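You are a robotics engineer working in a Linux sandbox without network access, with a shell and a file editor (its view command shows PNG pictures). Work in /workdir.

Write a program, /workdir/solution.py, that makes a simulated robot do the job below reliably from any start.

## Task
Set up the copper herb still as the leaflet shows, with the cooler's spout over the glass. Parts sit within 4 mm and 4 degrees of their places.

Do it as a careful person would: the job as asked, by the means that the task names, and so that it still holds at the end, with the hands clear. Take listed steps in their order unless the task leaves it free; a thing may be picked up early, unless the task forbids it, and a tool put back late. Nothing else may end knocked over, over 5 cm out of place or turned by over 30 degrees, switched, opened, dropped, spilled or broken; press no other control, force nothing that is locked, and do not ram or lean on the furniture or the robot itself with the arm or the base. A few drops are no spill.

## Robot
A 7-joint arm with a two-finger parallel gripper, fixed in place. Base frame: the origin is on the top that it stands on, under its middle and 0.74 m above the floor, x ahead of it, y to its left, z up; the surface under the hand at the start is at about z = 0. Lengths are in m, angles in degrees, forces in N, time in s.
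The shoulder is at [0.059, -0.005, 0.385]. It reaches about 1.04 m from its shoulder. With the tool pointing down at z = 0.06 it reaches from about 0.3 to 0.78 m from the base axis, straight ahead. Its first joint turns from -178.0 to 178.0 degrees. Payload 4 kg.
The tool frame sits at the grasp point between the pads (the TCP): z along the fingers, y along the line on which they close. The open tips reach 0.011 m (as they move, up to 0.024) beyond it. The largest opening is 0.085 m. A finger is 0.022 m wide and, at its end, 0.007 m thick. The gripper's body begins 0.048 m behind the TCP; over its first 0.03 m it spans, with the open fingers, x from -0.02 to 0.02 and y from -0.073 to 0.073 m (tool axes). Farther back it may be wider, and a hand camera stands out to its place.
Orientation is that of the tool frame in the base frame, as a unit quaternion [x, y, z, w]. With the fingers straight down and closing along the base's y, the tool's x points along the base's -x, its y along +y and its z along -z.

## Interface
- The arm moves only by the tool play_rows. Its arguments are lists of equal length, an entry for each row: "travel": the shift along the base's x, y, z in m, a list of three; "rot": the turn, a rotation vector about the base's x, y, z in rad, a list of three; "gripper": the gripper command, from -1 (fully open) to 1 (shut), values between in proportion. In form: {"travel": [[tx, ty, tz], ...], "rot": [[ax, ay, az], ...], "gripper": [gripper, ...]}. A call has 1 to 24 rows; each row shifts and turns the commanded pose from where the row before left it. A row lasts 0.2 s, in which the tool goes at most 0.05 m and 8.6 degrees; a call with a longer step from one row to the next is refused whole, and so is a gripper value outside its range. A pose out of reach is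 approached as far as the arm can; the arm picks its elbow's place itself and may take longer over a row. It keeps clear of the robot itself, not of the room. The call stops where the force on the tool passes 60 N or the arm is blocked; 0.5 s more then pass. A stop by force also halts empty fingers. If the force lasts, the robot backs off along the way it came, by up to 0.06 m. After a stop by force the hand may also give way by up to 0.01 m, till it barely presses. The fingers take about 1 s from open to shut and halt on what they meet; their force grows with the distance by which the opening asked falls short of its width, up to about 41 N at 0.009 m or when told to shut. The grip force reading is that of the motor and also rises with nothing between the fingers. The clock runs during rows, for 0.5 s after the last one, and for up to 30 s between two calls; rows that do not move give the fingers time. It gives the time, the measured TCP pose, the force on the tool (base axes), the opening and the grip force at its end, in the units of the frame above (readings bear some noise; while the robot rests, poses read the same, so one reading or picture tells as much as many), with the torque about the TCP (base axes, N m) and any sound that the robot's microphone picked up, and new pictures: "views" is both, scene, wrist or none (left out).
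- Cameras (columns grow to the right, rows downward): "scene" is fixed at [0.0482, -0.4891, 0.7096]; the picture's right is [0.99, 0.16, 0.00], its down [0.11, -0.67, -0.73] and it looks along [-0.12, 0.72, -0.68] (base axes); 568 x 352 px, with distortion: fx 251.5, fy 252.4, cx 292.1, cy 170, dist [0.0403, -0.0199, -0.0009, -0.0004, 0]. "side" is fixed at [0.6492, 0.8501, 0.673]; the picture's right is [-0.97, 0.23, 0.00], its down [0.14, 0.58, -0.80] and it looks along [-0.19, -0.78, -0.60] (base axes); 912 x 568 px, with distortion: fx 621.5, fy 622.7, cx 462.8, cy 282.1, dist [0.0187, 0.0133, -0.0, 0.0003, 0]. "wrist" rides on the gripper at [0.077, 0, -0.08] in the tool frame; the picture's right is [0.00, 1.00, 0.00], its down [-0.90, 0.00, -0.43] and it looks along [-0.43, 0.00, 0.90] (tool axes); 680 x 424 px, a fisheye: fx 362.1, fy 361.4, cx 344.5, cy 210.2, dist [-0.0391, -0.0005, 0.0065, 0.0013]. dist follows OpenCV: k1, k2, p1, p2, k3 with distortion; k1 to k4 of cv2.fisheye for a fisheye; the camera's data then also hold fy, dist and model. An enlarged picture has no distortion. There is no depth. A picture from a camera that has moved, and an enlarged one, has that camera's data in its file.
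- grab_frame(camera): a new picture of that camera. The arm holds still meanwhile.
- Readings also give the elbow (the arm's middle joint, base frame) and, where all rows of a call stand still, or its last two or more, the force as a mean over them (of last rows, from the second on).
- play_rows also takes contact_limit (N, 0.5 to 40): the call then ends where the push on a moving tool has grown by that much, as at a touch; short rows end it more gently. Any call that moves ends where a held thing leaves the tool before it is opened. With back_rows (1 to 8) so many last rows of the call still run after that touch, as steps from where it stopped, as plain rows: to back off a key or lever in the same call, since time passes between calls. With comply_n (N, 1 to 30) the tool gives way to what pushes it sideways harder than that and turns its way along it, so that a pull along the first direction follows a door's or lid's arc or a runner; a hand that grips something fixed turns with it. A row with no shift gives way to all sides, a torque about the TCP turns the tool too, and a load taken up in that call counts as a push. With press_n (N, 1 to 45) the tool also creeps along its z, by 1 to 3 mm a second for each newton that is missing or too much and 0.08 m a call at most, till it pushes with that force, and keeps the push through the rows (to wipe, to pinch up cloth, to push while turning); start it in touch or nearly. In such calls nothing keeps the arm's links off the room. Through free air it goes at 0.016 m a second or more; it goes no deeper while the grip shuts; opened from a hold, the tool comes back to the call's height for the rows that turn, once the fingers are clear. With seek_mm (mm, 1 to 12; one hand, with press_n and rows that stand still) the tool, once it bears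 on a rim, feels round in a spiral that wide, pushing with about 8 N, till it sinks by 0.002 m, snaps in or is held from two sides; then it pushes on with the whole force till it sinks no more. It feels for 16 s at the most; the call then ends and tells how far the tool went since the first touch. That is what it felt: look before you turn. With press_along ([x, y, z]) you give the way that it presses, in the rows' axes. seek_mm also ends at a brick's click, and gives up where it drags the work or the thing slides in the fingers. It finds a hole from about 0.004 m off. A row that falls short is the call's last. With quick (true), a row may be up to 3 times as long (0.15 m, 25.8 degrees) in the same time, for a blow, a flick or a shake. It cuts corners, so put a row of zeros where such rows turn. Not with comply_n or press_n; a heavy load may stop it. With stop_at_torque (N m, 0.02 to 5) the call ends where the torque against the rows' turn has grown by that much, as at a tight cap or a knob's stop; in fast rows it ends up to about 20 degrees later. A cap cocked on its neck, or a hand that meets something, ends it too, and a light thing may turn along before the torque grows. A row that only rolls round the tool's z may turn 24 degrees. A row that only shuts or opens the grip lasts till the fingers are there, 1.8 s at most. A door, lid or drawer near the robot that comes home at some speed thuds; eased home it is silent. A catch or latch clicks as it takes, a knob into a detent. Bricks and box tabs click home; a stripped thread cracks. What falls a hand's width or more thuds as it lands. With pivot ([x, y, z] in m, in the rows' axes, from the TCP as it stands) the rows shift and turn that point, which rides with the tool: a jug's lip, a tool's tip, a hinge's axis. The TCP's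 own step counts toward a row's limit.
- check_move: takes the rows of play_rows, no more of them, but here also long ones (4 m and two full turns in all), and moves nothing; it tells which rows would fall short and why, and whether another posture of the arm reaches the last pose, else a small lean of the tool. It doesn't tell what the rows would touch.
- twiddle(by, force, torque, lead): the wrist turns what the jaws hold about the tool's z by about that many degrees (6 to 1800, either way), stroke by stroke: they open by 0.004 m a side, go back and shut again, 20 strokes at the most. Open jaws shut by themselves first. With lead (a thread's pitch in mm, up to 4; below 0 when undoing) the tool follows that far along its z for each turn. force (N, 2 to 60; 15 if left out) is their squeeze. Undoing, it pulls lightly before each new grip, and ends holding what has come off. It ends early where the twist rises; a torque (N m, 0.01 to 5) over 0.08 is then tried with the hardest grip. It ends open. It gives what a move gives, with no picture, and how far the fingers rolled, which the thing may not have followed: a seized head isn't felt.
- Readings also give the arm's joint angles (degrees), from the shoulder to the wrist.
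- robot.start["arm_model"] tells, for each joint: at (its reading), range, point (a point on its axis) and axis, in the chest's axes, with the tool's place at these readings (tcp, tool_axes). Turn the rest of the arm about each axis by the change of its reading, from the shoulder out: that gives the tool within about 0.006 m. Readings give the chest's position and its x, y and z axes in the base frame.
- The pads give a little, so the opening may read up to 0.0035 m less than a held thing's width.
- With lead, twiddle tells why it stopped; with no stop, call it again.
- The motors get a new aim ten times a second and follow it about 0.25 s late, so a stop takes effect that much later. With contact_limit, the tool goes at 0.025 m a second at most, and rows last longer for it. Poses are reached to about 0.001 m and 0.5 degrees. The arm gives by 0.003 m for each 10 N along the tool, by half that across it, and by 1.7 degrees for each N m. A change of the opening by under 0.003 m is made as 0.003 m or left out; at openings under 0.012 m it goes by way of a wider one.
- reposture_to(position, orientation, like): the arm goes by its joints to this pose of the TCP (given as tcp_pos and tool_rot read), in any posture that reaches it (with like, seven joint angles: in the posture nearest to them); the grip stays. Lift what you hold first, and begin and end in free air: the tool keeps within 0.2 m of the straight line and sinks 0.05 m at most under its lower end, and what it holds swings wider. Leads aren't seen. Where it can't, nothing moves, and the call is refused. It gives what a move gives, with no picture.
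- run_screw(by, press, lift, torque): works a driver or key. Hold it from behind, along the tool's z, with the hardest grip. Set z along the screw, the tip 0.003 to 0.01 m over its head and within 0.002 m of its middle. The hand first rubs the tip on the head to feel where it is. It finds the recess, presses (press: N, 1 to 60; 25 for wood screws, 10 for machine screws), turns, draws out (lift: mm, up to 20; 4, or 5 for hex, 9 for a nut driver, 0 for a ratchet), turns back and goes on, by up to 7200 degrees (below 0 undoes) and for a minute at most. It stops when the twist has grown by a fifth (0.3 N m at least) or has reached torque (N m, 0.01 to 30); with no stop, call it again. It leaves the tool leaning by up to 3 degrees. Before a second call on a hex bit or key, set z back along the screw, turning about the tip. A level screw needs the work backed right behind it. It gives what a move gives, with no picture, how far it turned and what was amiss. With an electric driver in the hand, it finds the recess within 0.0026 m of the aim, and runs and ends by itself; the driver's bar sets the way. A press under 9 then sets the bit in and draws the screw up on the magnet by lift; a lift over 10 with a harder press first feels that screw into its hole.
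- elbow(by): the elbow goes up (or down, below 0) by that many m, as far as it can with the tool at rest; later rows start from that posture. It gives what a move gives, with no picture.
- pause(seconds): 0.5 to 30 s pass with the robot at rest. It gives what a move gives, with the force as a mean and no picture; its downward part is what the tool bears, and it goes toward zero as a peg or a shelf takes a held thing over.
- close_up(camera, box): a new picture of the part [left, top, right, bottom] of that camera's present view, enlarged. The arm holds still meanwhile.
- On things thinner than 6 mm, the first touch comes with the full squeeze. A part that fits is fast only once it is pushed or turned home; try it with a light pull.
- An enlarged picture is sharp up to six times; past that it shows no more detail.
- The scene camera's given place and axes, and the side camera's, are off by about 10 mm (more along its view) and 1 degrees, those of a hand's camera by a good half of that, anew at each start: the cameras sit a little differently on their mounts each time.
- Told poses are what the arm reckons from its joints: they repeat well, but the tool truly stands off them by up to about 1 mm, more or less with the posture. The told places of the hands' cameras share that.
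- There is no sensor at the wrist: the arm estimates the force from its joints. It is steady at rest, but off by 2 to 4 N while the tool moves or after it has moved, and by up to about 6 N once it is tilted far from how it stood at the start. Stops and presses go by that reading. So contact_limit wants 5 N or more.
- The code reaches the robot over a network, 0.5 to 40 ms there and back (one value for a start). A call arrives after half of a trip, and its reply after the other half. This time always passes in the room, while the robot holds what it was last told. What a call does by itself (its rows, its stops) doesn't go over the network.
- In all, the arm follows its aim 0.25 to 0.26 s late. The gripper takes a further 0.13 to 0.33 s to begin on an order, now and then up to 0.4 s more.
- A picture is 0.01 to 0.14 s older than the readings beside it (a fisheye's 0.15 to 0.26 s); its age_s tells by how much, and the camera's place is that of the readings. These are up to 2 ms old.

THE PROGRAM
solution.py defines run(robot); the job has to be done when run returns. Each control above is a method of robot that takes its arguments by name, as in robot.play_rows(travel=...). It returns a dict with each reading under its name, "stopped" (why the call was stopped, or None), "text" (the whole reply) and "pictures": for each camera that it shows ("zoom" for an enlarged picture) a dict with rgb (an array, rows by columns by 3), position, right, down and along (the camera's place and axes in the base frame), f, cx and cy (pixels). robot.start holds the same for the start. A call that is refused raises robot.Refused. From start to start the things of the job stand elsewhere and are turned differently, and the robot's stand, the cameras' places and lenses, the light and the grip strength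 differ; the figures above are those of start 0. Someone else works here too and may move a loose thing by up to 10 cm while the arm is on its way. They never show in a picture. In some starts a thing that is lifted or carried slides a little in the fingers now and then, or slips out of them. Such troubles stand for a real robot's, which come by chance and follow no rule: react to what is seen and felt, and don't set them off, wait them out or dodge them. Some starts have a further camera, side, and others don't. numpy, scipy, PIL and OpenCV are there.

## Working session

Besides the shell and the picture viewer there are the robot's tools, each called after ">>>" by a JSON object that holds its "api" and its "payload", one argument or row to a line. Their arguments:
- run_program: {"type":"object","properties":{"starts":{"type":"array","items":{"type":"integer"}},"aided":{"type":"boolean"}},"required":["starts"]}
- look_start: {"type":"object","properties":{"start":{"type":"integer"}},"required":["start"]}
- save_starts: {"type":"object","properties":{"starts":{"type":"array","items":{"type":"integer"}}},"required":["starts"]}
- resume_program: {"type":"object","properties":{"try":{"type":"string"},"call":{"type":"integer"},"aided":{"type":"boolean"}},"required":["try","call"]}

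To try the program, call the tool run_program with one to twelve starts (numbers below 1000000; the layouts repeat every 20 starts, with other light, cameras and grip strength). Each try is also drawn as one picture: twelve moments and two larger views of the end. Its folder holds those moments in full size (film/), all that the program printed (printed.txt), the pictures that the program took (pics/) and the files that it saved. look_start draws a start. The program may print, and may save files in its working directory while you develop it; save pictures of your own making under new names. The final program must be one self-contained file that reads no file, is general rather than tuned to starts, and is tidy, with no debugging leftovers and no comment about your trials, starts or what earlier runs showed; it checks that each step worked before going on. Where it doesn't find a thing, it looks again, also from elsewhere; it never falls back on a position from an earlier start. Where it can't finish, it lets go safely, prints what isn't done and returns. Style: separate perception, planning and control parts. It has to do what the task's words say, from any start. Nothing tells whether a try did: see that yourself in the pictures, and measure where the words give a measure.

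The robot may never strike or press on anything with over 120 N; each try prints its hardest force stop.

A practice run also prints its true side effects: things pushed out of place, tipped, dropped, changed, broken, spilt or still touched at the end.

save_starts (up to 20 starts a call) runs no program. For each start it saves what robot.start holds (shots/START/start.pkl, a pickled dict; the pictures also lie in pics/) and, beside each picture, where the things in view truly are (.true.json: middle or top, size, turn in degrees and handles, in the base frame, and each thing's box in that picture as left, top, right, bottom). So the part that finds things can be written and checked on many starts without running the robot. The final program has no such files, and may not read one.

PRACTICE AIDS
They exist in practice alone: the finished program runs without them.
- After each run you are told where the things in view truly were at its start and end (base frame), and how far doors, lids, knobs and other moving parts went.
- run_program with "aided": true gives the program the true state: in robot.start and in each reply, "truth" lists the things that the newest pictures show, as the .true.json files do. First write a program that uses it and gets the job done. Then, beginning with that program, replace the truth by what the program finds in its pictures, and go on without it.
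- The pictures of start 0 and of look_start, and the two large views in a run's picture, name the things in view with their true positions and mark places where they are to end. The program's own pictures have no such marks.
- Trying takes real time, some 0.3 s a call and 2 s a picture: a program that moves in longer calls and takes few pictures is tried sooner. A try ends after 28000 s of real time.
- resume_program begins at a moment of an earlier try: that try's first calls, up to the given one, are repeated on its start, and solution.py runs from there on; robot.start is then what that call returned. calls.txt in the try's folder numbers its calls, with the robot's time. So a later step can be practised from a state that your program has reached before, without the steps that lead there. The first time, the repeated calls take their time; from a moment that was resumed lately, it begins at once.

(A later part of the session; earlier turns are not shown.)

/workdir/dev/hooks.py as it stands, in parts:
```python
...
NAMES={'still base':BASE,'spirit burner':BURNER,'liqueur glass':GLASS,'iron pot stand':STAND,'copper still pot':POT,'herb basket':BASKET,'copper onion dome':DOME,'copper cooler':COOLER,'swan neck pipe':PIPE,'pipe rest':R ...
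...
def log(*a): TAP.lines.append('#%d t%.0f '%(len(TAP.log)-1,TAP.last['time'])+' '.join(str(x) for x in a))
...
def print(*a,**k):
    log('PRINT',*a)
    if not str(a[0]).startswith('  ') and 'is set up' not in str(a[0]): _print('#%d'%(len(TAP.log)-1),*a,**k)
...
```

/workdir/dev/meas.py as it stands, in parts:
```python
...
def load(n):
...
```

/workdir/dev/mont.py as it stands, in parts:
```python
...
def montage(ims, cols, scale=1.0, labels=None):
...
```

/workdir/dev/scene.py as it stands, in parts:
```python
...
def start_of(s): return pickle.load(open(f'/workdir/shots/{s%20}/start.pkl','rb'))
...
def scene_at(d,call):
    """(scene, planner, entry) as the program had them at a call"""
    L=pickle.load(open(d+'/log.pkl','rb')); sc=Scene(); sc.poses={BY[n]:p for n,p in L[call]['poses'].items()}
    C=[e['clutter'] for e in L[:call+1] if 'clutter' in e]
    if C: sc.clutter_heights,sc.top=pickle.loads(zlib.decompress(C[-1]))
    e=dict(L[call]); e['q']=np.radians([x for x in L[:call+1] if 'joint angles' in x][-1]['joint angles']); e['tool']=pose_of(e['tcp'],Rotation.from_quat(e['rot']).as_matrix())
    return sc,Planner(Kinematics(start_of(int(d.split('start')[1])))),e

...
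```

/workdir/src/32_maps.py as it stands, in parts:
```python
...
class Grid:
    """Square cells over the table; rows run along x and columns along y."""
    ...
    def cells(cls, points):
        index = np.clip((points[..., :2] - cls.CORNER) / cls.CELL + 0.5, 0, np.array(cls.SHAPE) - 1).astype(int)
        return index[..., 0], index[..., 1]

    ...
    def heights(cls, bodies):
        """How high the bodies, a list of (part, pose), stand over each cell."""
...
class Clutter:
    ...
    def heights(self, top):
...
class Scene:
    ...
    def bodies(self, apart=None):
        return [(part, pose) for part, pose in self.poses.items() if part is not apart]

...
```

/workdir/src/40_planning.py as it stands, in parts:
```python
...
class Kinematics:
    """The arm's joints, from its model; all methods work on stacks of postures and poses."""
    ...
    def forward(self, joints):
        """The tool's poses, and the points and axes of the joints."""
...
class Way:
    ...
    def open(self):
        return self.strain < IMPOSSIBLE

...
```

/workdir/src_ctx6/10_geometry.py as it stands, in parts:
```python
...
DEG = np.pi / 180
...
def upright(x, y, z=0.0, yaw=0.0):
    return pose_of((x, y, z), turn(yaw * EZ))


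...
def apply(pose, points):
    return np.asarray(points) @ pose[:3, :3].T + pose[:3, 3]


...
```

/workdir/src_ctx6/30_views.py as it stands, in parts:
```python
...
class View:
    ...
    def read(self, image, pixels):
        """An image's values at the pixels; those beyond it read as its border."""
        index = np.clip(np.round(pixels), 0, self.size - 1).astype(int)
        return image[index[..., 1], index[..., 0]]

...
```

>>> {"api": "run_program", "payload": {
  "starts": [69,70,71,72,73,74],
  "aided": true
}}

```text
start 69: the program ran to its end; ended at 2739 s after 1032 calls; force stops 1, the hardest at 77 N; side effects: none; picture: runs/025_start69/film.png
truly, at the start (base frame, m): still base middle [0.339, 0.139, 0.058], turned 150.0 degrees; spirit burner middle [0.423, 0.269, 0.02], turned 4.0 degrees; iron pot stand middle [0.742, 0.22, 0.029], turned -133.0 degrees; copper still pot middle [0.614, 0.136, 0.047], turned -158.0 degrees; herb basket middle [0.645, 0.346, 0.022], turned -139.0 degrees; copper onion dome middle [0.199, -0.04, 0.044], turned 126.0 degrees; liqueur glass middle [0.285, -0.261, 0.034], turned 61.0 degrees; copper cooler middle [0.342, -0.136, 0.053], turned 133.0 degrees; swan neck pipe middle [0.5, -0.028, 0.074], turned -123.0 degrees; pipe rest middle [0.5, -0.028, 0.04], turned -123.0 degrees
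truly, at the end (base frame, m): still base middle [0.339, 0.139, 0.058], turned 150.0 degrees; spirit burner middle [0.417, 0.094, 0.035], turned -48.0 degrees; iron pot stand middle [0.418, 0.094, 0.044], turned -119.0 degrees; copper still pot middle [0.417, 0.094, 0.113], turned -167.0 degrees; herb basket middle [0.417, 0.094, 0.154], turned 161.0 degrees; copper onion dome middle [0.417, 0.094, 0.21], turned 14.0 degrees; liqueur glass middle [0.244, 0.195, 0.049], turned 135.0 degrees; copper cooler middle [0.283, 0.171, 0.153], turned 150.0 degrees; swan neck pipe middle [0.359, 0.127, 0.249], turned 150.0 degrees
#111 Setback: the spirit burner slipped out of the fingers.
#216 Setback: the pot stand is not where it should be.
#273 Setback: the pot slipped out of the fingers.
#314 Setback: the pot slipped out of the fingers.
#411 Setback: the dome slipped out of the fingers.
#471 Setback: the hand didn't get through (stopped in row 18: the arm was blocked (forearm on something outside); the commanded pose is now the measured one).
#525 Setback: the hand didn't get through (stopped in row 18: the arm was blocked (forearm on something outside); the commanded pose is now the measured one).
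#575 Setback: the hand didn't get through (stopped in row 19: the arm was blocked (forearm on something outside); the commanded pose is now the measured one).
#709 Setback: the cooler slipped out of the fingers.
#769 Setback: the hand didn't get through (stopped in row 22: the force on the tool passed its limit at 77 N (the readings are from after the stop); the commanded pose is now the measured one).
#856 Setback: the cooler slipped out of the fingers.
#915 Setback: the hand didn't get through (stopped in row 13: the force on the tool changed by as much as was asked; the commanded pose now lies on the row's line, as far along as the tool got).

start 70: the program ran to its end; ended at 891 s after 453 calls; force stops 0; side effects: none; picture: runs/025_start70/film.png
truly, at the start (base frame, m): still base middle [0.535, 0.169, 0.058], turned 14.0 degrees; spirit burner middle [0.098, 0.407, 0.02], turned 97.0 degrees; iron pot stand middle [0.238, 0.312, 0.029], turned 1.0 degrees; copper still pot middle [0.369, 0.396, 0.047], turned 82.0 degrees; herb basket middle [0.297, 0.174, 0.022], turned -109.0 degrees; copper onion dome middle [0.895, 0.215, 0.044], turned 109.0 degrees; liqueur glass middle [0.752, 0.151, 0.034], turned -109.0 degrees; copper cooler middle [0.784, 0.42, 0.053], turned -113.0 degrees; swan neck pipe middle [0.566, 0.421, 0.074], turned -17.0 degrees
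truly, at the end (base frame, m): still base middle [0.535, 0.169, 0.058], turned 14.0 degrees; spirit burner middle [0.448, 0.146, 0.035], turned 64.0 degrees; iron pot stand middle [0.449, 0.146, 0.044], turned -29.0 degrees; copper still pot middle [0.45, 0.146, 0.113], turned 44.0 degrees; herb basket middle [0.45, 0.146, 0.154], turned -124.0 degrees; copper onion dome middle [0.45, 0.145, 0.21], turned 57.0 degrees; liqueur glass middle [0.645, 0.197, 0.049], turned 9.0 degrees; copper cooler middle [0.599, 0.186, 0.153], turned 14.0 degrees; swan neck pipe middle [0.515, 0.163, 0.249], turned 16.0 degrees; pipe rest middle [0.565, 0.421, 0.04], turned -17.0 degrees; leaflet middle [0.55, 0.616, 0.133], turned 0.0 degrees
#80 Setback: the spirit burner slipped out of the fingers.
#196 Setback: the pot slipped out of the fingers.
#287 Setback: the dome slipped out of the fingers.
#419 The still base seems to be out of place.

start 71: the program ran to its end; ended at 1124 s after 539 calls; force stops 0; side effects: none; picture: runs/025_start71/film.png
truly, at the start (base frame, m): still base middle [0.399, 0.156, 0.058], turned 142.0 degrees; spirit burner middle [0.487, 0.246, 0.02], turned -145.0 degrees; iron pot stand middle [0.631, 0.366, 0.029], turned 137.0 degrees; copper still pot middle [0.669, 0.095, 0.047], turned -137.0 degrees; herb basket middle [0.762, 0.214, 0.022], turned 179.0 degrees; copper onion dome middle [0.399, -0.186, 0.044], turned -38.0 degrees; liqueur glass middle [0.362, -0.092, 0.034], turned -122.0 degrees; copper cooler middle [0.229, -0.172, 0.053], turned -23.0 degrees; swan neck pipe middle [0.553, -0.05, 0.074], turned -105.0 degrees; pipe rest middle [0.553, -0.05, 0.04], turned -105.0 degrees
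truly, at the end (base frame, m): still base middle [0.399, 0.156, 0.058], turned 142.0 degrees; spirit burner middle [0.471, 0.101, 0.035], turned -161.0 degrees; iron pot stand middle [0.47, 0.102, 0.044], turned 130.0 degrees; copper still pot middle [0.47, 0.102, 0.113], turned 177.0 degrees; herb basket middle [0.471, 0.102, 0.154], turned 101.0 degrees; copper onion dome middle [0.471, 0.102, 0.21], turned 3.0 degrees; liqueur glass middle [0.31, 0.225, 0.049], turned -99.0 degrees; copper cooler middle [0.348, 0.197, 0.153], turned 143.0 degrees; swan neck pipe middle [0.418, 0.143, 0.249], turned 142.0 degrees
#68 Setback: the spirit burner slipped out of the fingers.
#133 Setback: the glass slipped out of the fingers.
#176 Setback: the glass is not where it should be.
#197 Setback: the glass is not where it should be.
#275 Setback: the pot slipped out of the fingers.
#331 Setback: the pot slipped out of the fingers.
#432 Setback: the dome slipped out of the fingers.

start 72: the program ran to its end; ended at 756 s after 384 calls; force stops 0; side effects: none; picture: runs/025_start72/film.png
truly, at the start (base frame, m): still base middle [0.598, 0.188, 0.058], turned 97.0 degrees; spirit burner middle [0.411, 0.222, 0.02], turned 79.0 degrees; iron pot stand middle [0.212, 0.347, 0.029], turned 92.0 degrees; copper still pot middle [0.358, 0.396, 0.047], turned 103.0 degrees; herb basket middle [0.294, 0.21, 0.022], turned 23.0 degrees; copper onion dome middle [0.883, 0.203, 0.044], turned -72.0 degrees; liqueur glass middle [0.728, 0.215, 0.034], turned 126.0 degrees; copper cooler middle [0.713, 0.452, 0.053], turned -148.0 degrees; swan neck pipe middle [0.533, 0.414, 0.074], turned -2.0 degrees; pipe rest middle [0.533, 0.414, 0.04], turned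 -2.0 degrees; leaflet middle [0.547, 0.644, 0.133], turned -5.0 degrees
truly, at the end (base frame, m): still base middle [0.598, 0.188, 0.058], turned 97.0 degrees; spirit burner middle [0.61, 0.099, 0.035], turned 67.0 degrees; iron pot stand middle [0.609, 0.098, 0.044], turned 82.0 degrees; copper still pot middle [0.608, 0.099, 0.113], turned 64.0 degrees; herb basket middle [0.608, 0.099, 0.154], turned -22.0 degrees; copper onion dome middle [0.608, 0.099, 0.21], turned -98.0 degrees; liqueur glass middle [0.583, 0.298, 0.049], turned 88.0 degrees; copper cooler middle [0.589, 0.253, 0.153], turned 97.0 degrees; swan neck pipe middle [0.6, 0.166, 0.249], turned 97.0 degrees; pipe rest middle [0.533, 0.414, 0.04], turned -2.0 degrees; ball of twine middle [0.01, 0.38, 0.035], turned 0.0 degrees
#72 Setback: the spirit burner slipped out of the fingers.
#184 Setback: the pot slipped out of the fingers.
#273 Setback: the dome slipped out of the fingers.

start 73: the program ran to its end; ended at 811 s after 401 calls; force stops 0; side effects: none; picture: runs/025_start73/film.png
truly, at the start (base frame, m): still base middle [0.412, -0.146, 0.058], turned 51.0 degrees; spirit burner middle [0.189, -0.018, 0.02], turned 179.0 degrees; iron pot stand middle [0.185, 0.226, 0.029], turned 57.0 degrees; copper still pot middle [0.371, 0.128, 0.047], turned -44.0 degrees; herb basket middle [0.277, 0.291, 0.022], turned 96.0 degrees; copper onion dome middle [0.635, -0.358, 0.044], turned 63.0 degrees; liqueur glass middle [0.562, -0.193, 0.034], turned -16.0 degrees; copper cooler middle [0.677, -0.139, 0.053], turned -125.0 degrees; swan neck pipe middle [0.535, 0.053, 0.074], turned -44.0 degrees; leaflet middle [0.642, 0.201, 0.133], turned -43.0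 degrees; pipe rest middle [0.535, 0.053, 0.04], turned -44.0 degrees
truly, at the end (base frame, m): still base middle [0.412, -0.146, 0.058], turned 51.0 degrees; spirit burner middle [0.356, -0.217, 0.035], turned 154.0 degrees; iron pot stand middle [0.355, -0.217, 0.044], turned 65.0 degrees; copper still pot middle [0.356, -0.216, 0.113], turned -140.0 degrees; herb basket middle [0.356, -0.217, 0.154], turned -24.0 degrees; copper onion dome middle [0.356, -0.217, 0.21], turned 32.0 degrees; liqueur glass middle [0.483, -0.059, 0.049], turned 6.0 degrees; copper cooler middle [0.454, -0.095, 0.153], turned 51.0 degrees; swan neck pipe middle [0.399, -0.164, 0.249], turned 51.0 degrees
#64 Setback: the spirit burner slipped out of the fingers.
#123 Setback: the glass is not where it should be.
#202 Setback: the pot slipped out of the fingers.
#294 Setback: the dome slipped out of the fingers.

start 74: the program ran to its end; ended at 996 s after 485 calls; force stops 0; side effects: none; picture: runs/025_start74/film.png
truly, at the start (base frame, m): still base middle [0.462, -0.269, 0.058], turned 12.0 degrees; spirit burner middle [0.404, 0.001, 0.02], turned 63.0 degrees; iron pot stand middle [0.308, -0.101, 0.029], turned 167.0 degrees; copper still pot middle [0.521, 0.074, 0.047], turned -101.0 degrees; herb basket middle [0.266, 0.14, 0.022], turned -12.0 degrees; copper onion dome middle [0.845, -0.39, 0.044], turned 57.0 degrees; liqueur glass middle [0.705, -0.332, 0.034], turned 113.0 degrees; copper cooler middle [0.793, -0.22, 0.053], turned 23.0 degrees; swan neck pipe middle [0.667, -0.062, 0.074], turned -27.0 degrees; pipe rest middle [0.667, -0.062, 0.04], turned -27.0 degrees
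truly, at the end (base frame, m): still base middle [0.462, -0.269, 0.058], turned 12.0 degrees; spirit burner middle [0.373, -0.289, 0.035], turned 26.0 degrees; iron pot stand middle [0.373, -0.289, 0.044], turned 151.0 degrees; copper still pot middle [0.374, -0.289, 0.113], turned -157.0 degrees; herb basket middle [0.373, -0.289, 0.154], turned 83.0 degrees; copper onion dome middle [0.373, -0.289, 0.21], turned 105.0 degrees; liqueur glass middle [0.571, -0.247, 0.049], turned 31.0 degrees; copper cooler middle [0.526, -0.255, 0.153], turned 12.0 degrees; swan neck pipe middle [0.439, -0.274, 0.249], turned 12.0 degrees
#75 Setback: the spirit burner slipped out of the fingers.
#122 Setback: the spirit burner slipped out of the fingers.
#241 Setback: the pot slipped out of the fingers.
#308 Setback: the herb basket slipped out of the fingers.
#380 Setback: the dome slipped out of the fingers.
```

```bash
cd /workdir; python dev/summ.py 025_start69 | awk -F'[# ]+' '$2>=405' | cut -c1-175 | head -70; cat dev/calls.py
```

```text
   #405 t872 INJECT dome [289.9  51.1  97.3]
   #411 t886 PRINT Setback: the dome slipped out of the fingers.
   #449 t974 tight dome 29.3
   #459 t1011 plan dome cost 30.3 depth 9 lean 120>0 tool 60>60
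   #471 t1067 PRINT Setback: the hand didn't get through (stopped in row 18: the arm was blocked (forearm on something outside); the commanded pose is now the measured 
   #500 t1143 tight dome 35.2
   #513 t1190 plan dome cost 35.3 depth 9 lean 120>0 tool 60>60
   #525 t1249 PRINT Setback: the hand didn't get through (stopped in row 18: the arm was blocked (forearm on something outside); the commanded pose is now the measured 
   #552 t1315 tight dome 40.2
   #562 t1358 plan dome cost 40.3 depth 9 lean 120>0 tool 60>60
   #575 t1416 PRINT Setback: the hand didn't get through (stopped in row 19: the arm was blocked (forearm on something outside); the commanded pose is now the measured 
   #605 t1494 tight dome 45.2
   #616 t1536 plan dome cost 236.4 depth 0 lean 120>120 tool 13>0
   #635 t1607 above dome e0.48 c0.97 n259 lean 126.5 err [ 0.3 -0.6  0.8] yaw 0.0 tilt 126 change [ 3.5 -0.5  0.2] [-0.8 -6.6 -0.3]
   #640 t1615 under still base e0.85 c1.00 n82 lean 0.0 err [-3.   0.7  0. ] yaw -0.1 tilt 0 change [3.1 0.6 0. ] [0.  0.  0.1]
   #646 t1626 tight dome 29.9
   #655 t1649 plan dome cost 29.0 depth 9 lean 120>0 tool 45>75
   #672 t1686 under still base e0.00 c0.00 n0 lean 0.0 err [ 0.  -0.3  0. ] yaw -0.2 tilt 0 change [0. 0. 0.] [0. 0. 0.]
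   #678 t1697 tight cooler 97.4
   #689 t1746 plan cooler cost 97.5 depth 16 lean 0>0 tool 30>30
   #709 t1823 PRINT Setback: the cooler slipped out of the fingers.
   #747 t1912 tight cooler 35.6
   #762 t1973 plan cooler cost 22.2 depth 0 lean 90>0 tool 49>45
   #769 t2008 PRINT Setback: the hand didn't get through (stopped in row 22: the force on the tool passed its limit at 77 N (the readings are from after the stop); the 
   #798 t2081 tight cooler 46.3
   #813 t2146 plan cooler cost 58.6 depth 0 lean 90>0 tool 17>75
   #832 t2205 under still base e0.00 c0.00 n0 lean 0.0 err [ 0.  -0.3  0. ] yaw -0.2 tilt 0 change [0. 0. 0.] [0. 0. 0.]
   #856 t2255 PRINT Setback: the cooler slipped out of the fingers.
   #893 t2335 tight cooler 55.0
   #905 t2394 plan cooler cost 76.5 depth 0 lean 90>90 tool 40>21
   #915 t2447 PRINT Setback: the hand didn't get through (stopped in row 13: the force on the tool changed by as much as was asked; the commanded pose now lies on the r
   #937 t2499 tight cooler 94.7
   #949 t2559 plan cooler cost 55.2 depth 0 lean 90>0 tool 27>75
   #967 t2620 under still base e0.00 c0.00 n0 lean 0.0 err [ 0.  -0.3  0. ] yaw -0.2 tilt 0 change [0. 0. 0.] [0. 0. 0.]
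import pickle,sys
L=pickle.load(open(sys.argv[1]+'/log.pkl','rb'))
std={'stopped','text','time','tcp_pos','tool_rot','wrist_force','moment','grip_width','gripper_force','joint angles','elbow','truth','chest position','chest axes','mean force',"joints allow a turn about the tool's z of",'call','name','tag','tcp','rot','w','pics','cal','poses','held','clutter'}
for e in L[int(sys.argv[2]):int(sys.argv[3])+1]:
    print(e['call'],e['name'],e['tag'],e.get('time'),e['tcp'],'w',e['w'],e.get('gripper_force'),e.get('wrist_force'),(e.get('stopped') or '')[:60],'')
    if len(sys.argv)>4:
        for t in e.get('truth') or []:
            if sys.argv[4] in t['name']: print('     ',t['centre'],t['yaw'],t['tilt'])
```

View /workdir/runs/025_start69/film.png

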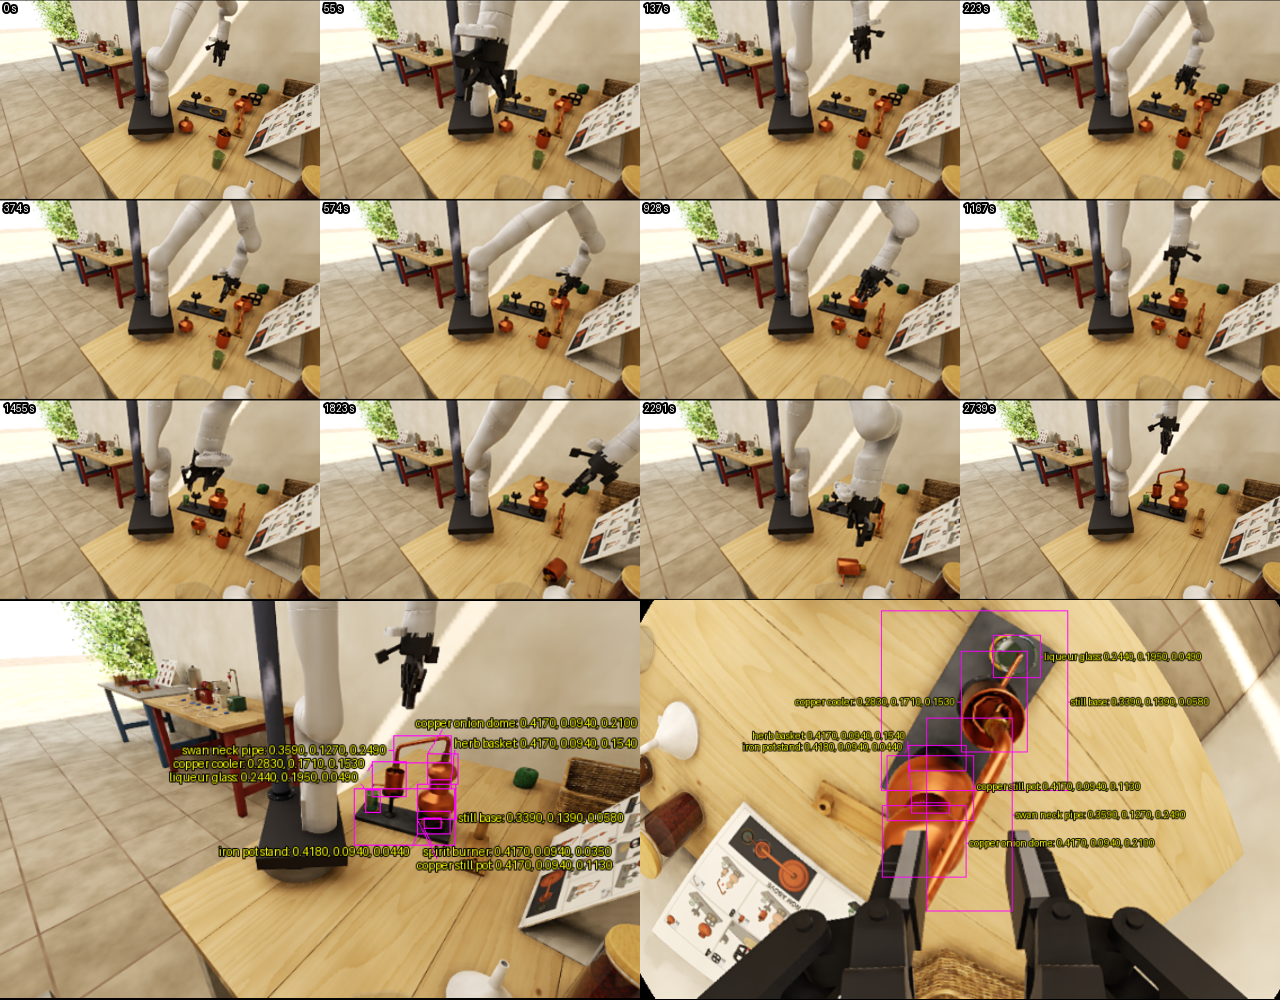

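```bash
cd /workdir && cat > dev/t_block.py <<'EOF'
"""stops of a run with the places of the arm's joints"""
exec(open('/workdir/dev/scene.py').read())
for d in sys.argv[1:]:
  for d in sorted(glob.glob('runs/'+d+'*')):
    if not os.path.exists(d+'/log.pkl'): continue
    L=pickle.load(open(d+'/log.pkl','rb')); K=Kinematics(start_of(int(d.split('start')[1])))
    for e in L:
        s=e.get('stopped') or ''
        if 'blocked' in s or 'passed its limit' in s:
            q=np.radians(e['joint angles']); T,P,A=K.forward(q[None])
            print(d[5:],e['call'],e['tag'],s[:75]); print('   q',np.round(e['joint angles']),'elbow',P[0,3],'wrist',P[0,5],'tcp',np.array(e['tcp']),'z',T[0,:3,2],'x',T[0,:3,0])
EOF
python dev/t_block.py 025 02[0-4] 01[3-9]; python dev/calls.py runs/025_start69 459 471 | cut -c1-130;  python dev/calls.py runs/025_start69 761 769 | cut -c1-130; cat dev/t_map.py | head -30
```

```text
025_start69 467 hover dome stopped in row 18: the arm was blocked (forearm on something outside); the 
   q [-112.  103.  -63.  108.   48.   67.  101.] elbow [-0.1  -0.38  0.3 ] wrist [ 0.2  -0.36  0.19] tcp [ 0.26 -0.11  0.03] z [ 0.19  0.84 -0.51] x [0.1  0.5  0.86]
025_start69 521 hover dome stopped in row 18: the arm was blocked (forearm on something outside); the 
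   q [-112.  103.  -63.  108.   47.   67.  102.] elbow [-0.1  -0.38  0.3 ] wrist [ 0.19 -0.37  0.19] tcp [ 0.25 -0.11  0.04] z [ 0.19  0.84 -0.51] x [0.1  0.5  0.86]
025_start69 571 hover dome stopped in row 19: the arm was blocked (forearm on something outside); the 
   q [-112.  104.  -64.  108.   48.   68.  101.] elbow [-0.1  -0.38  0.29] wrist [ 0.2  -0.37  0.19] tcp [ 0.26 -0.11  0.04] z [ 0.19  0.84 -0.51] x [0.1  0.49 0.86]
025_start69 765 tight cooler stopped in row 22: the force on the tool passed its limit at 77 N (the read
   q [-69.  51.  34. 125. -81.  68.  33.] elbow [ 0.17 -0.31  0.65] wrist [ 0.04 -0.36  0.36] tcp [ 0.24 -0.34  0.13] z [ 0.65  0.06 -0.76] x [-0.52 -0.69 -0.51]
459 grab_frame tight dome None [0.2421, -0.0676, 0.3386] w 0.0367 None None  
460 play_rows tight dome 1030.3 [0.2421, -0.0676, 0.3386] w 0.0447 0.0 [-0.6, 0.2, -1.0]  
461 play_rows tight dome 1035.7 [0.3126, -0.1782, 0.3382] w 0.0447 0.2 [-1.7, 1.3, 1.0]  
462 play_rows tight dome 1039.0 [0.3322, -0.2644, 0.4205] w 0.0447 0.0 [-1.1, -0.2, 1.2]  
463 reposture_to tight dome 1047.7 [0.3325, -0.2648, 0.4202] w 0.0447 0.1 [-1.0, 1.6, 0.4]  
464 play_rows tight dome 1050.8 [0.2368, -0.1717, 0.0691] w 0.0447 0.1 [-1.2, 1.7, 2.5]  
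465 pause hover dome 1052.0 [0.2367, -0.172, 0.0698] w 0.0447 0.0 [-1.4, 1.6, 2.6]  
466 close_up hover dome None [0.2367, -0.172, 0.0698] w 0.0447 None None  
467 play_rows hover dome 1056.4 [0.2556, -0.1051, 0.0334] w 0.0447 0.1 [0.5, 0.7, 1.2] stopped in row 18: the arm was blocked (for
468 pause hover dome 1059.0 [0.2556, -0.1042, 0.0338] w 0.0447 0.0 [0.3, 0.8, 1.1]  
469 play_rows hover dome 1059.7 [0.2556, -0.1042, 0.0338] w 0.0447 0.1 [0.3, 0.7, 1.1]  
470 play_rows hover dome 1063.4 [0.2414, -0.1714, 0.075] w 0.0447 0.0 [-0.8, 1.3, 0.4]  
471 pause hover dome 1067.0 [0.2415, -0.1713, 0.0751] w 0.0447 0.1 [-0.8, 1.0, 0.2]  
761 pause tight cooler 1973.0 [0.3904, -0.168, 0.2352] w 0.0748 0.1 [-1.4, -0.1, -0.3]  
762 grab_frame tight cooler None [0.3904, -0.168, 0.2352] w 0.0748 None None  
763 play_rows tight cooler 1986.8 [0.3905, -0.168, 0.2351] w 0.0827 0.1 [-1.4, -0.1, -0.2]  
764 play_rows tight cooler 1992.3 [0.3192, -0.2726, 0.3301] w 0.0827 0.0 [-0.2, 2.9, 0.9]  
765 play_rows tight cooler 1997.5 [0.241, -0.339, 0.1303] w 0.0827 0.2 [-0.9, -0.4, 1.2] stopped in row 22: the force on the tool 
766 pause tight cooler 2000.1 [0.2422, -0.338, 0.1312] w 0.0827 0.1 [-3.5, 2.4, 5.9]  
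767 play_rows tight cooler 2000.8 [0.2422, -0.338, 0.1312] w 0.0827 0.0 [-3.5, 2.5, 6.0]  
768 play_rows tight cooler 2004.6 [0.1885, -0.3446, 0.1878] w 0.0827 0.0 [0.0, 1.8, -1.0]  
769 pause tight cooler 2008.1 [0.1886, -0.3444, 0.1875] w 0.0827 0.1 [-0.1, 1.7, -0.8]  
exec(open('/workdir/dev/scene.py').read())
ims=[]
for d in sys.argv[1:]:
    sc,pl=scene_of(d); h=sc.clutter_heights; im=cv2.applyColorMap((h/0.3*255).clip(0,255).astype(np.uint8),cv2.COLORMAP_JET); im[h==0]=255; im[Grid.heights(sc.bodies())>0]//=2
    E,m=read_run(d)
    for n,t in [e for e in E if e['tag']=='base'][-1]['T'].items():
        if n not in NAMES:
            X=apply(upright(*t['centre'],t['yaw']*DEG),np.array([(1,1,0),(1,-1,0),(-1,-1,0),(-1,1,0)])*t['size']/2); cv2.polylines(im,[np.int32(Grid.cells(X)[::-1]).T.copy()],True,(255,0,255))
    ims.append(im[::-1,::-1][20:290,70:390].copy())
cv2.imwrite('v/a.jpg',montage(ims,4,1.5,[d[-7:] for d in sys.argv[1:]]))
```

```bash
cd /workdir && cat > dev/t_map2.py <<'EOF'
"""run:call ... clutter maps as the program had them, with the true other things"""
exec(open('/workdir/dev/scene.py').read())
ims=[]
for a in sys.argv[1:]:
    d,c=a.split(':'); d='runs/'+d; L=pickle.load(open(d+'/log.pkl','rb')); sc,pl,e=scene_at(d,int(c)); h=sc.clutter_heights; im=cv2.applyColorMap((h/0.3*255).clip(0,255).astype(np.uint8),cv2.COLORMAP_JET); im[h==0]=255; im[Grid.heights(sc.bodies())>0]//=2
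    T={t['name']:t for x in L for t in x.get('truth') or []}
    for n,t in T.items():
        if n not in NAMES:
            X=apply(upright(*t['centre'],t['yaw']*DEG),np.array([(1,1,0),(1,-1,0),(-1,-1,0),(-1,1,0)])*t['size']/2); cv2.polylines(im,[np.int32(Grid.cells(X)[::-1]).T.copy()],True,(255,0,255))
            if a==sys.argv[1]: print(n,t['centre'],t['size'])
    ims.append(im[::-1,::-1][20:290,70:390].copy())
cv2.imwrite('v/a.jpg',montage(ims,3,1.4,sys.argv[1:]))
EOF
python dev/t_map2.py 025_start69:110 025_start69:466 025_start69:764
```

```text
leaflet [0.683, -0.189, 0.133] [0.42, 0.193, 0.265]
lid [0.486, -0.435, 0.167] [0.1, 0.1, 0.025]
funnel [0.311, -0.41, 0.063] [0.135, 0.115, 0.125]
glass storage jar [0.484, -0.437, 0.082] [0.1, 0.1, 0.164]
measuring jug [0.141, -0.507, 0.073] [0.173, 0.12, 0.145]
liqueur bottle [0.382, -0.566, 0.127] [0.072, 0.072, 0.253]
vodka bottle [0.276, -0.615, 0.134] [0.082, 0.082, 0.268]
ball of twine [0.898, 0.36, 0.035] [0.073, 0.073, 0.07]
wicker basket [1.004, 0.141, 0.065] [0.36, 0.25, 0.13]
```

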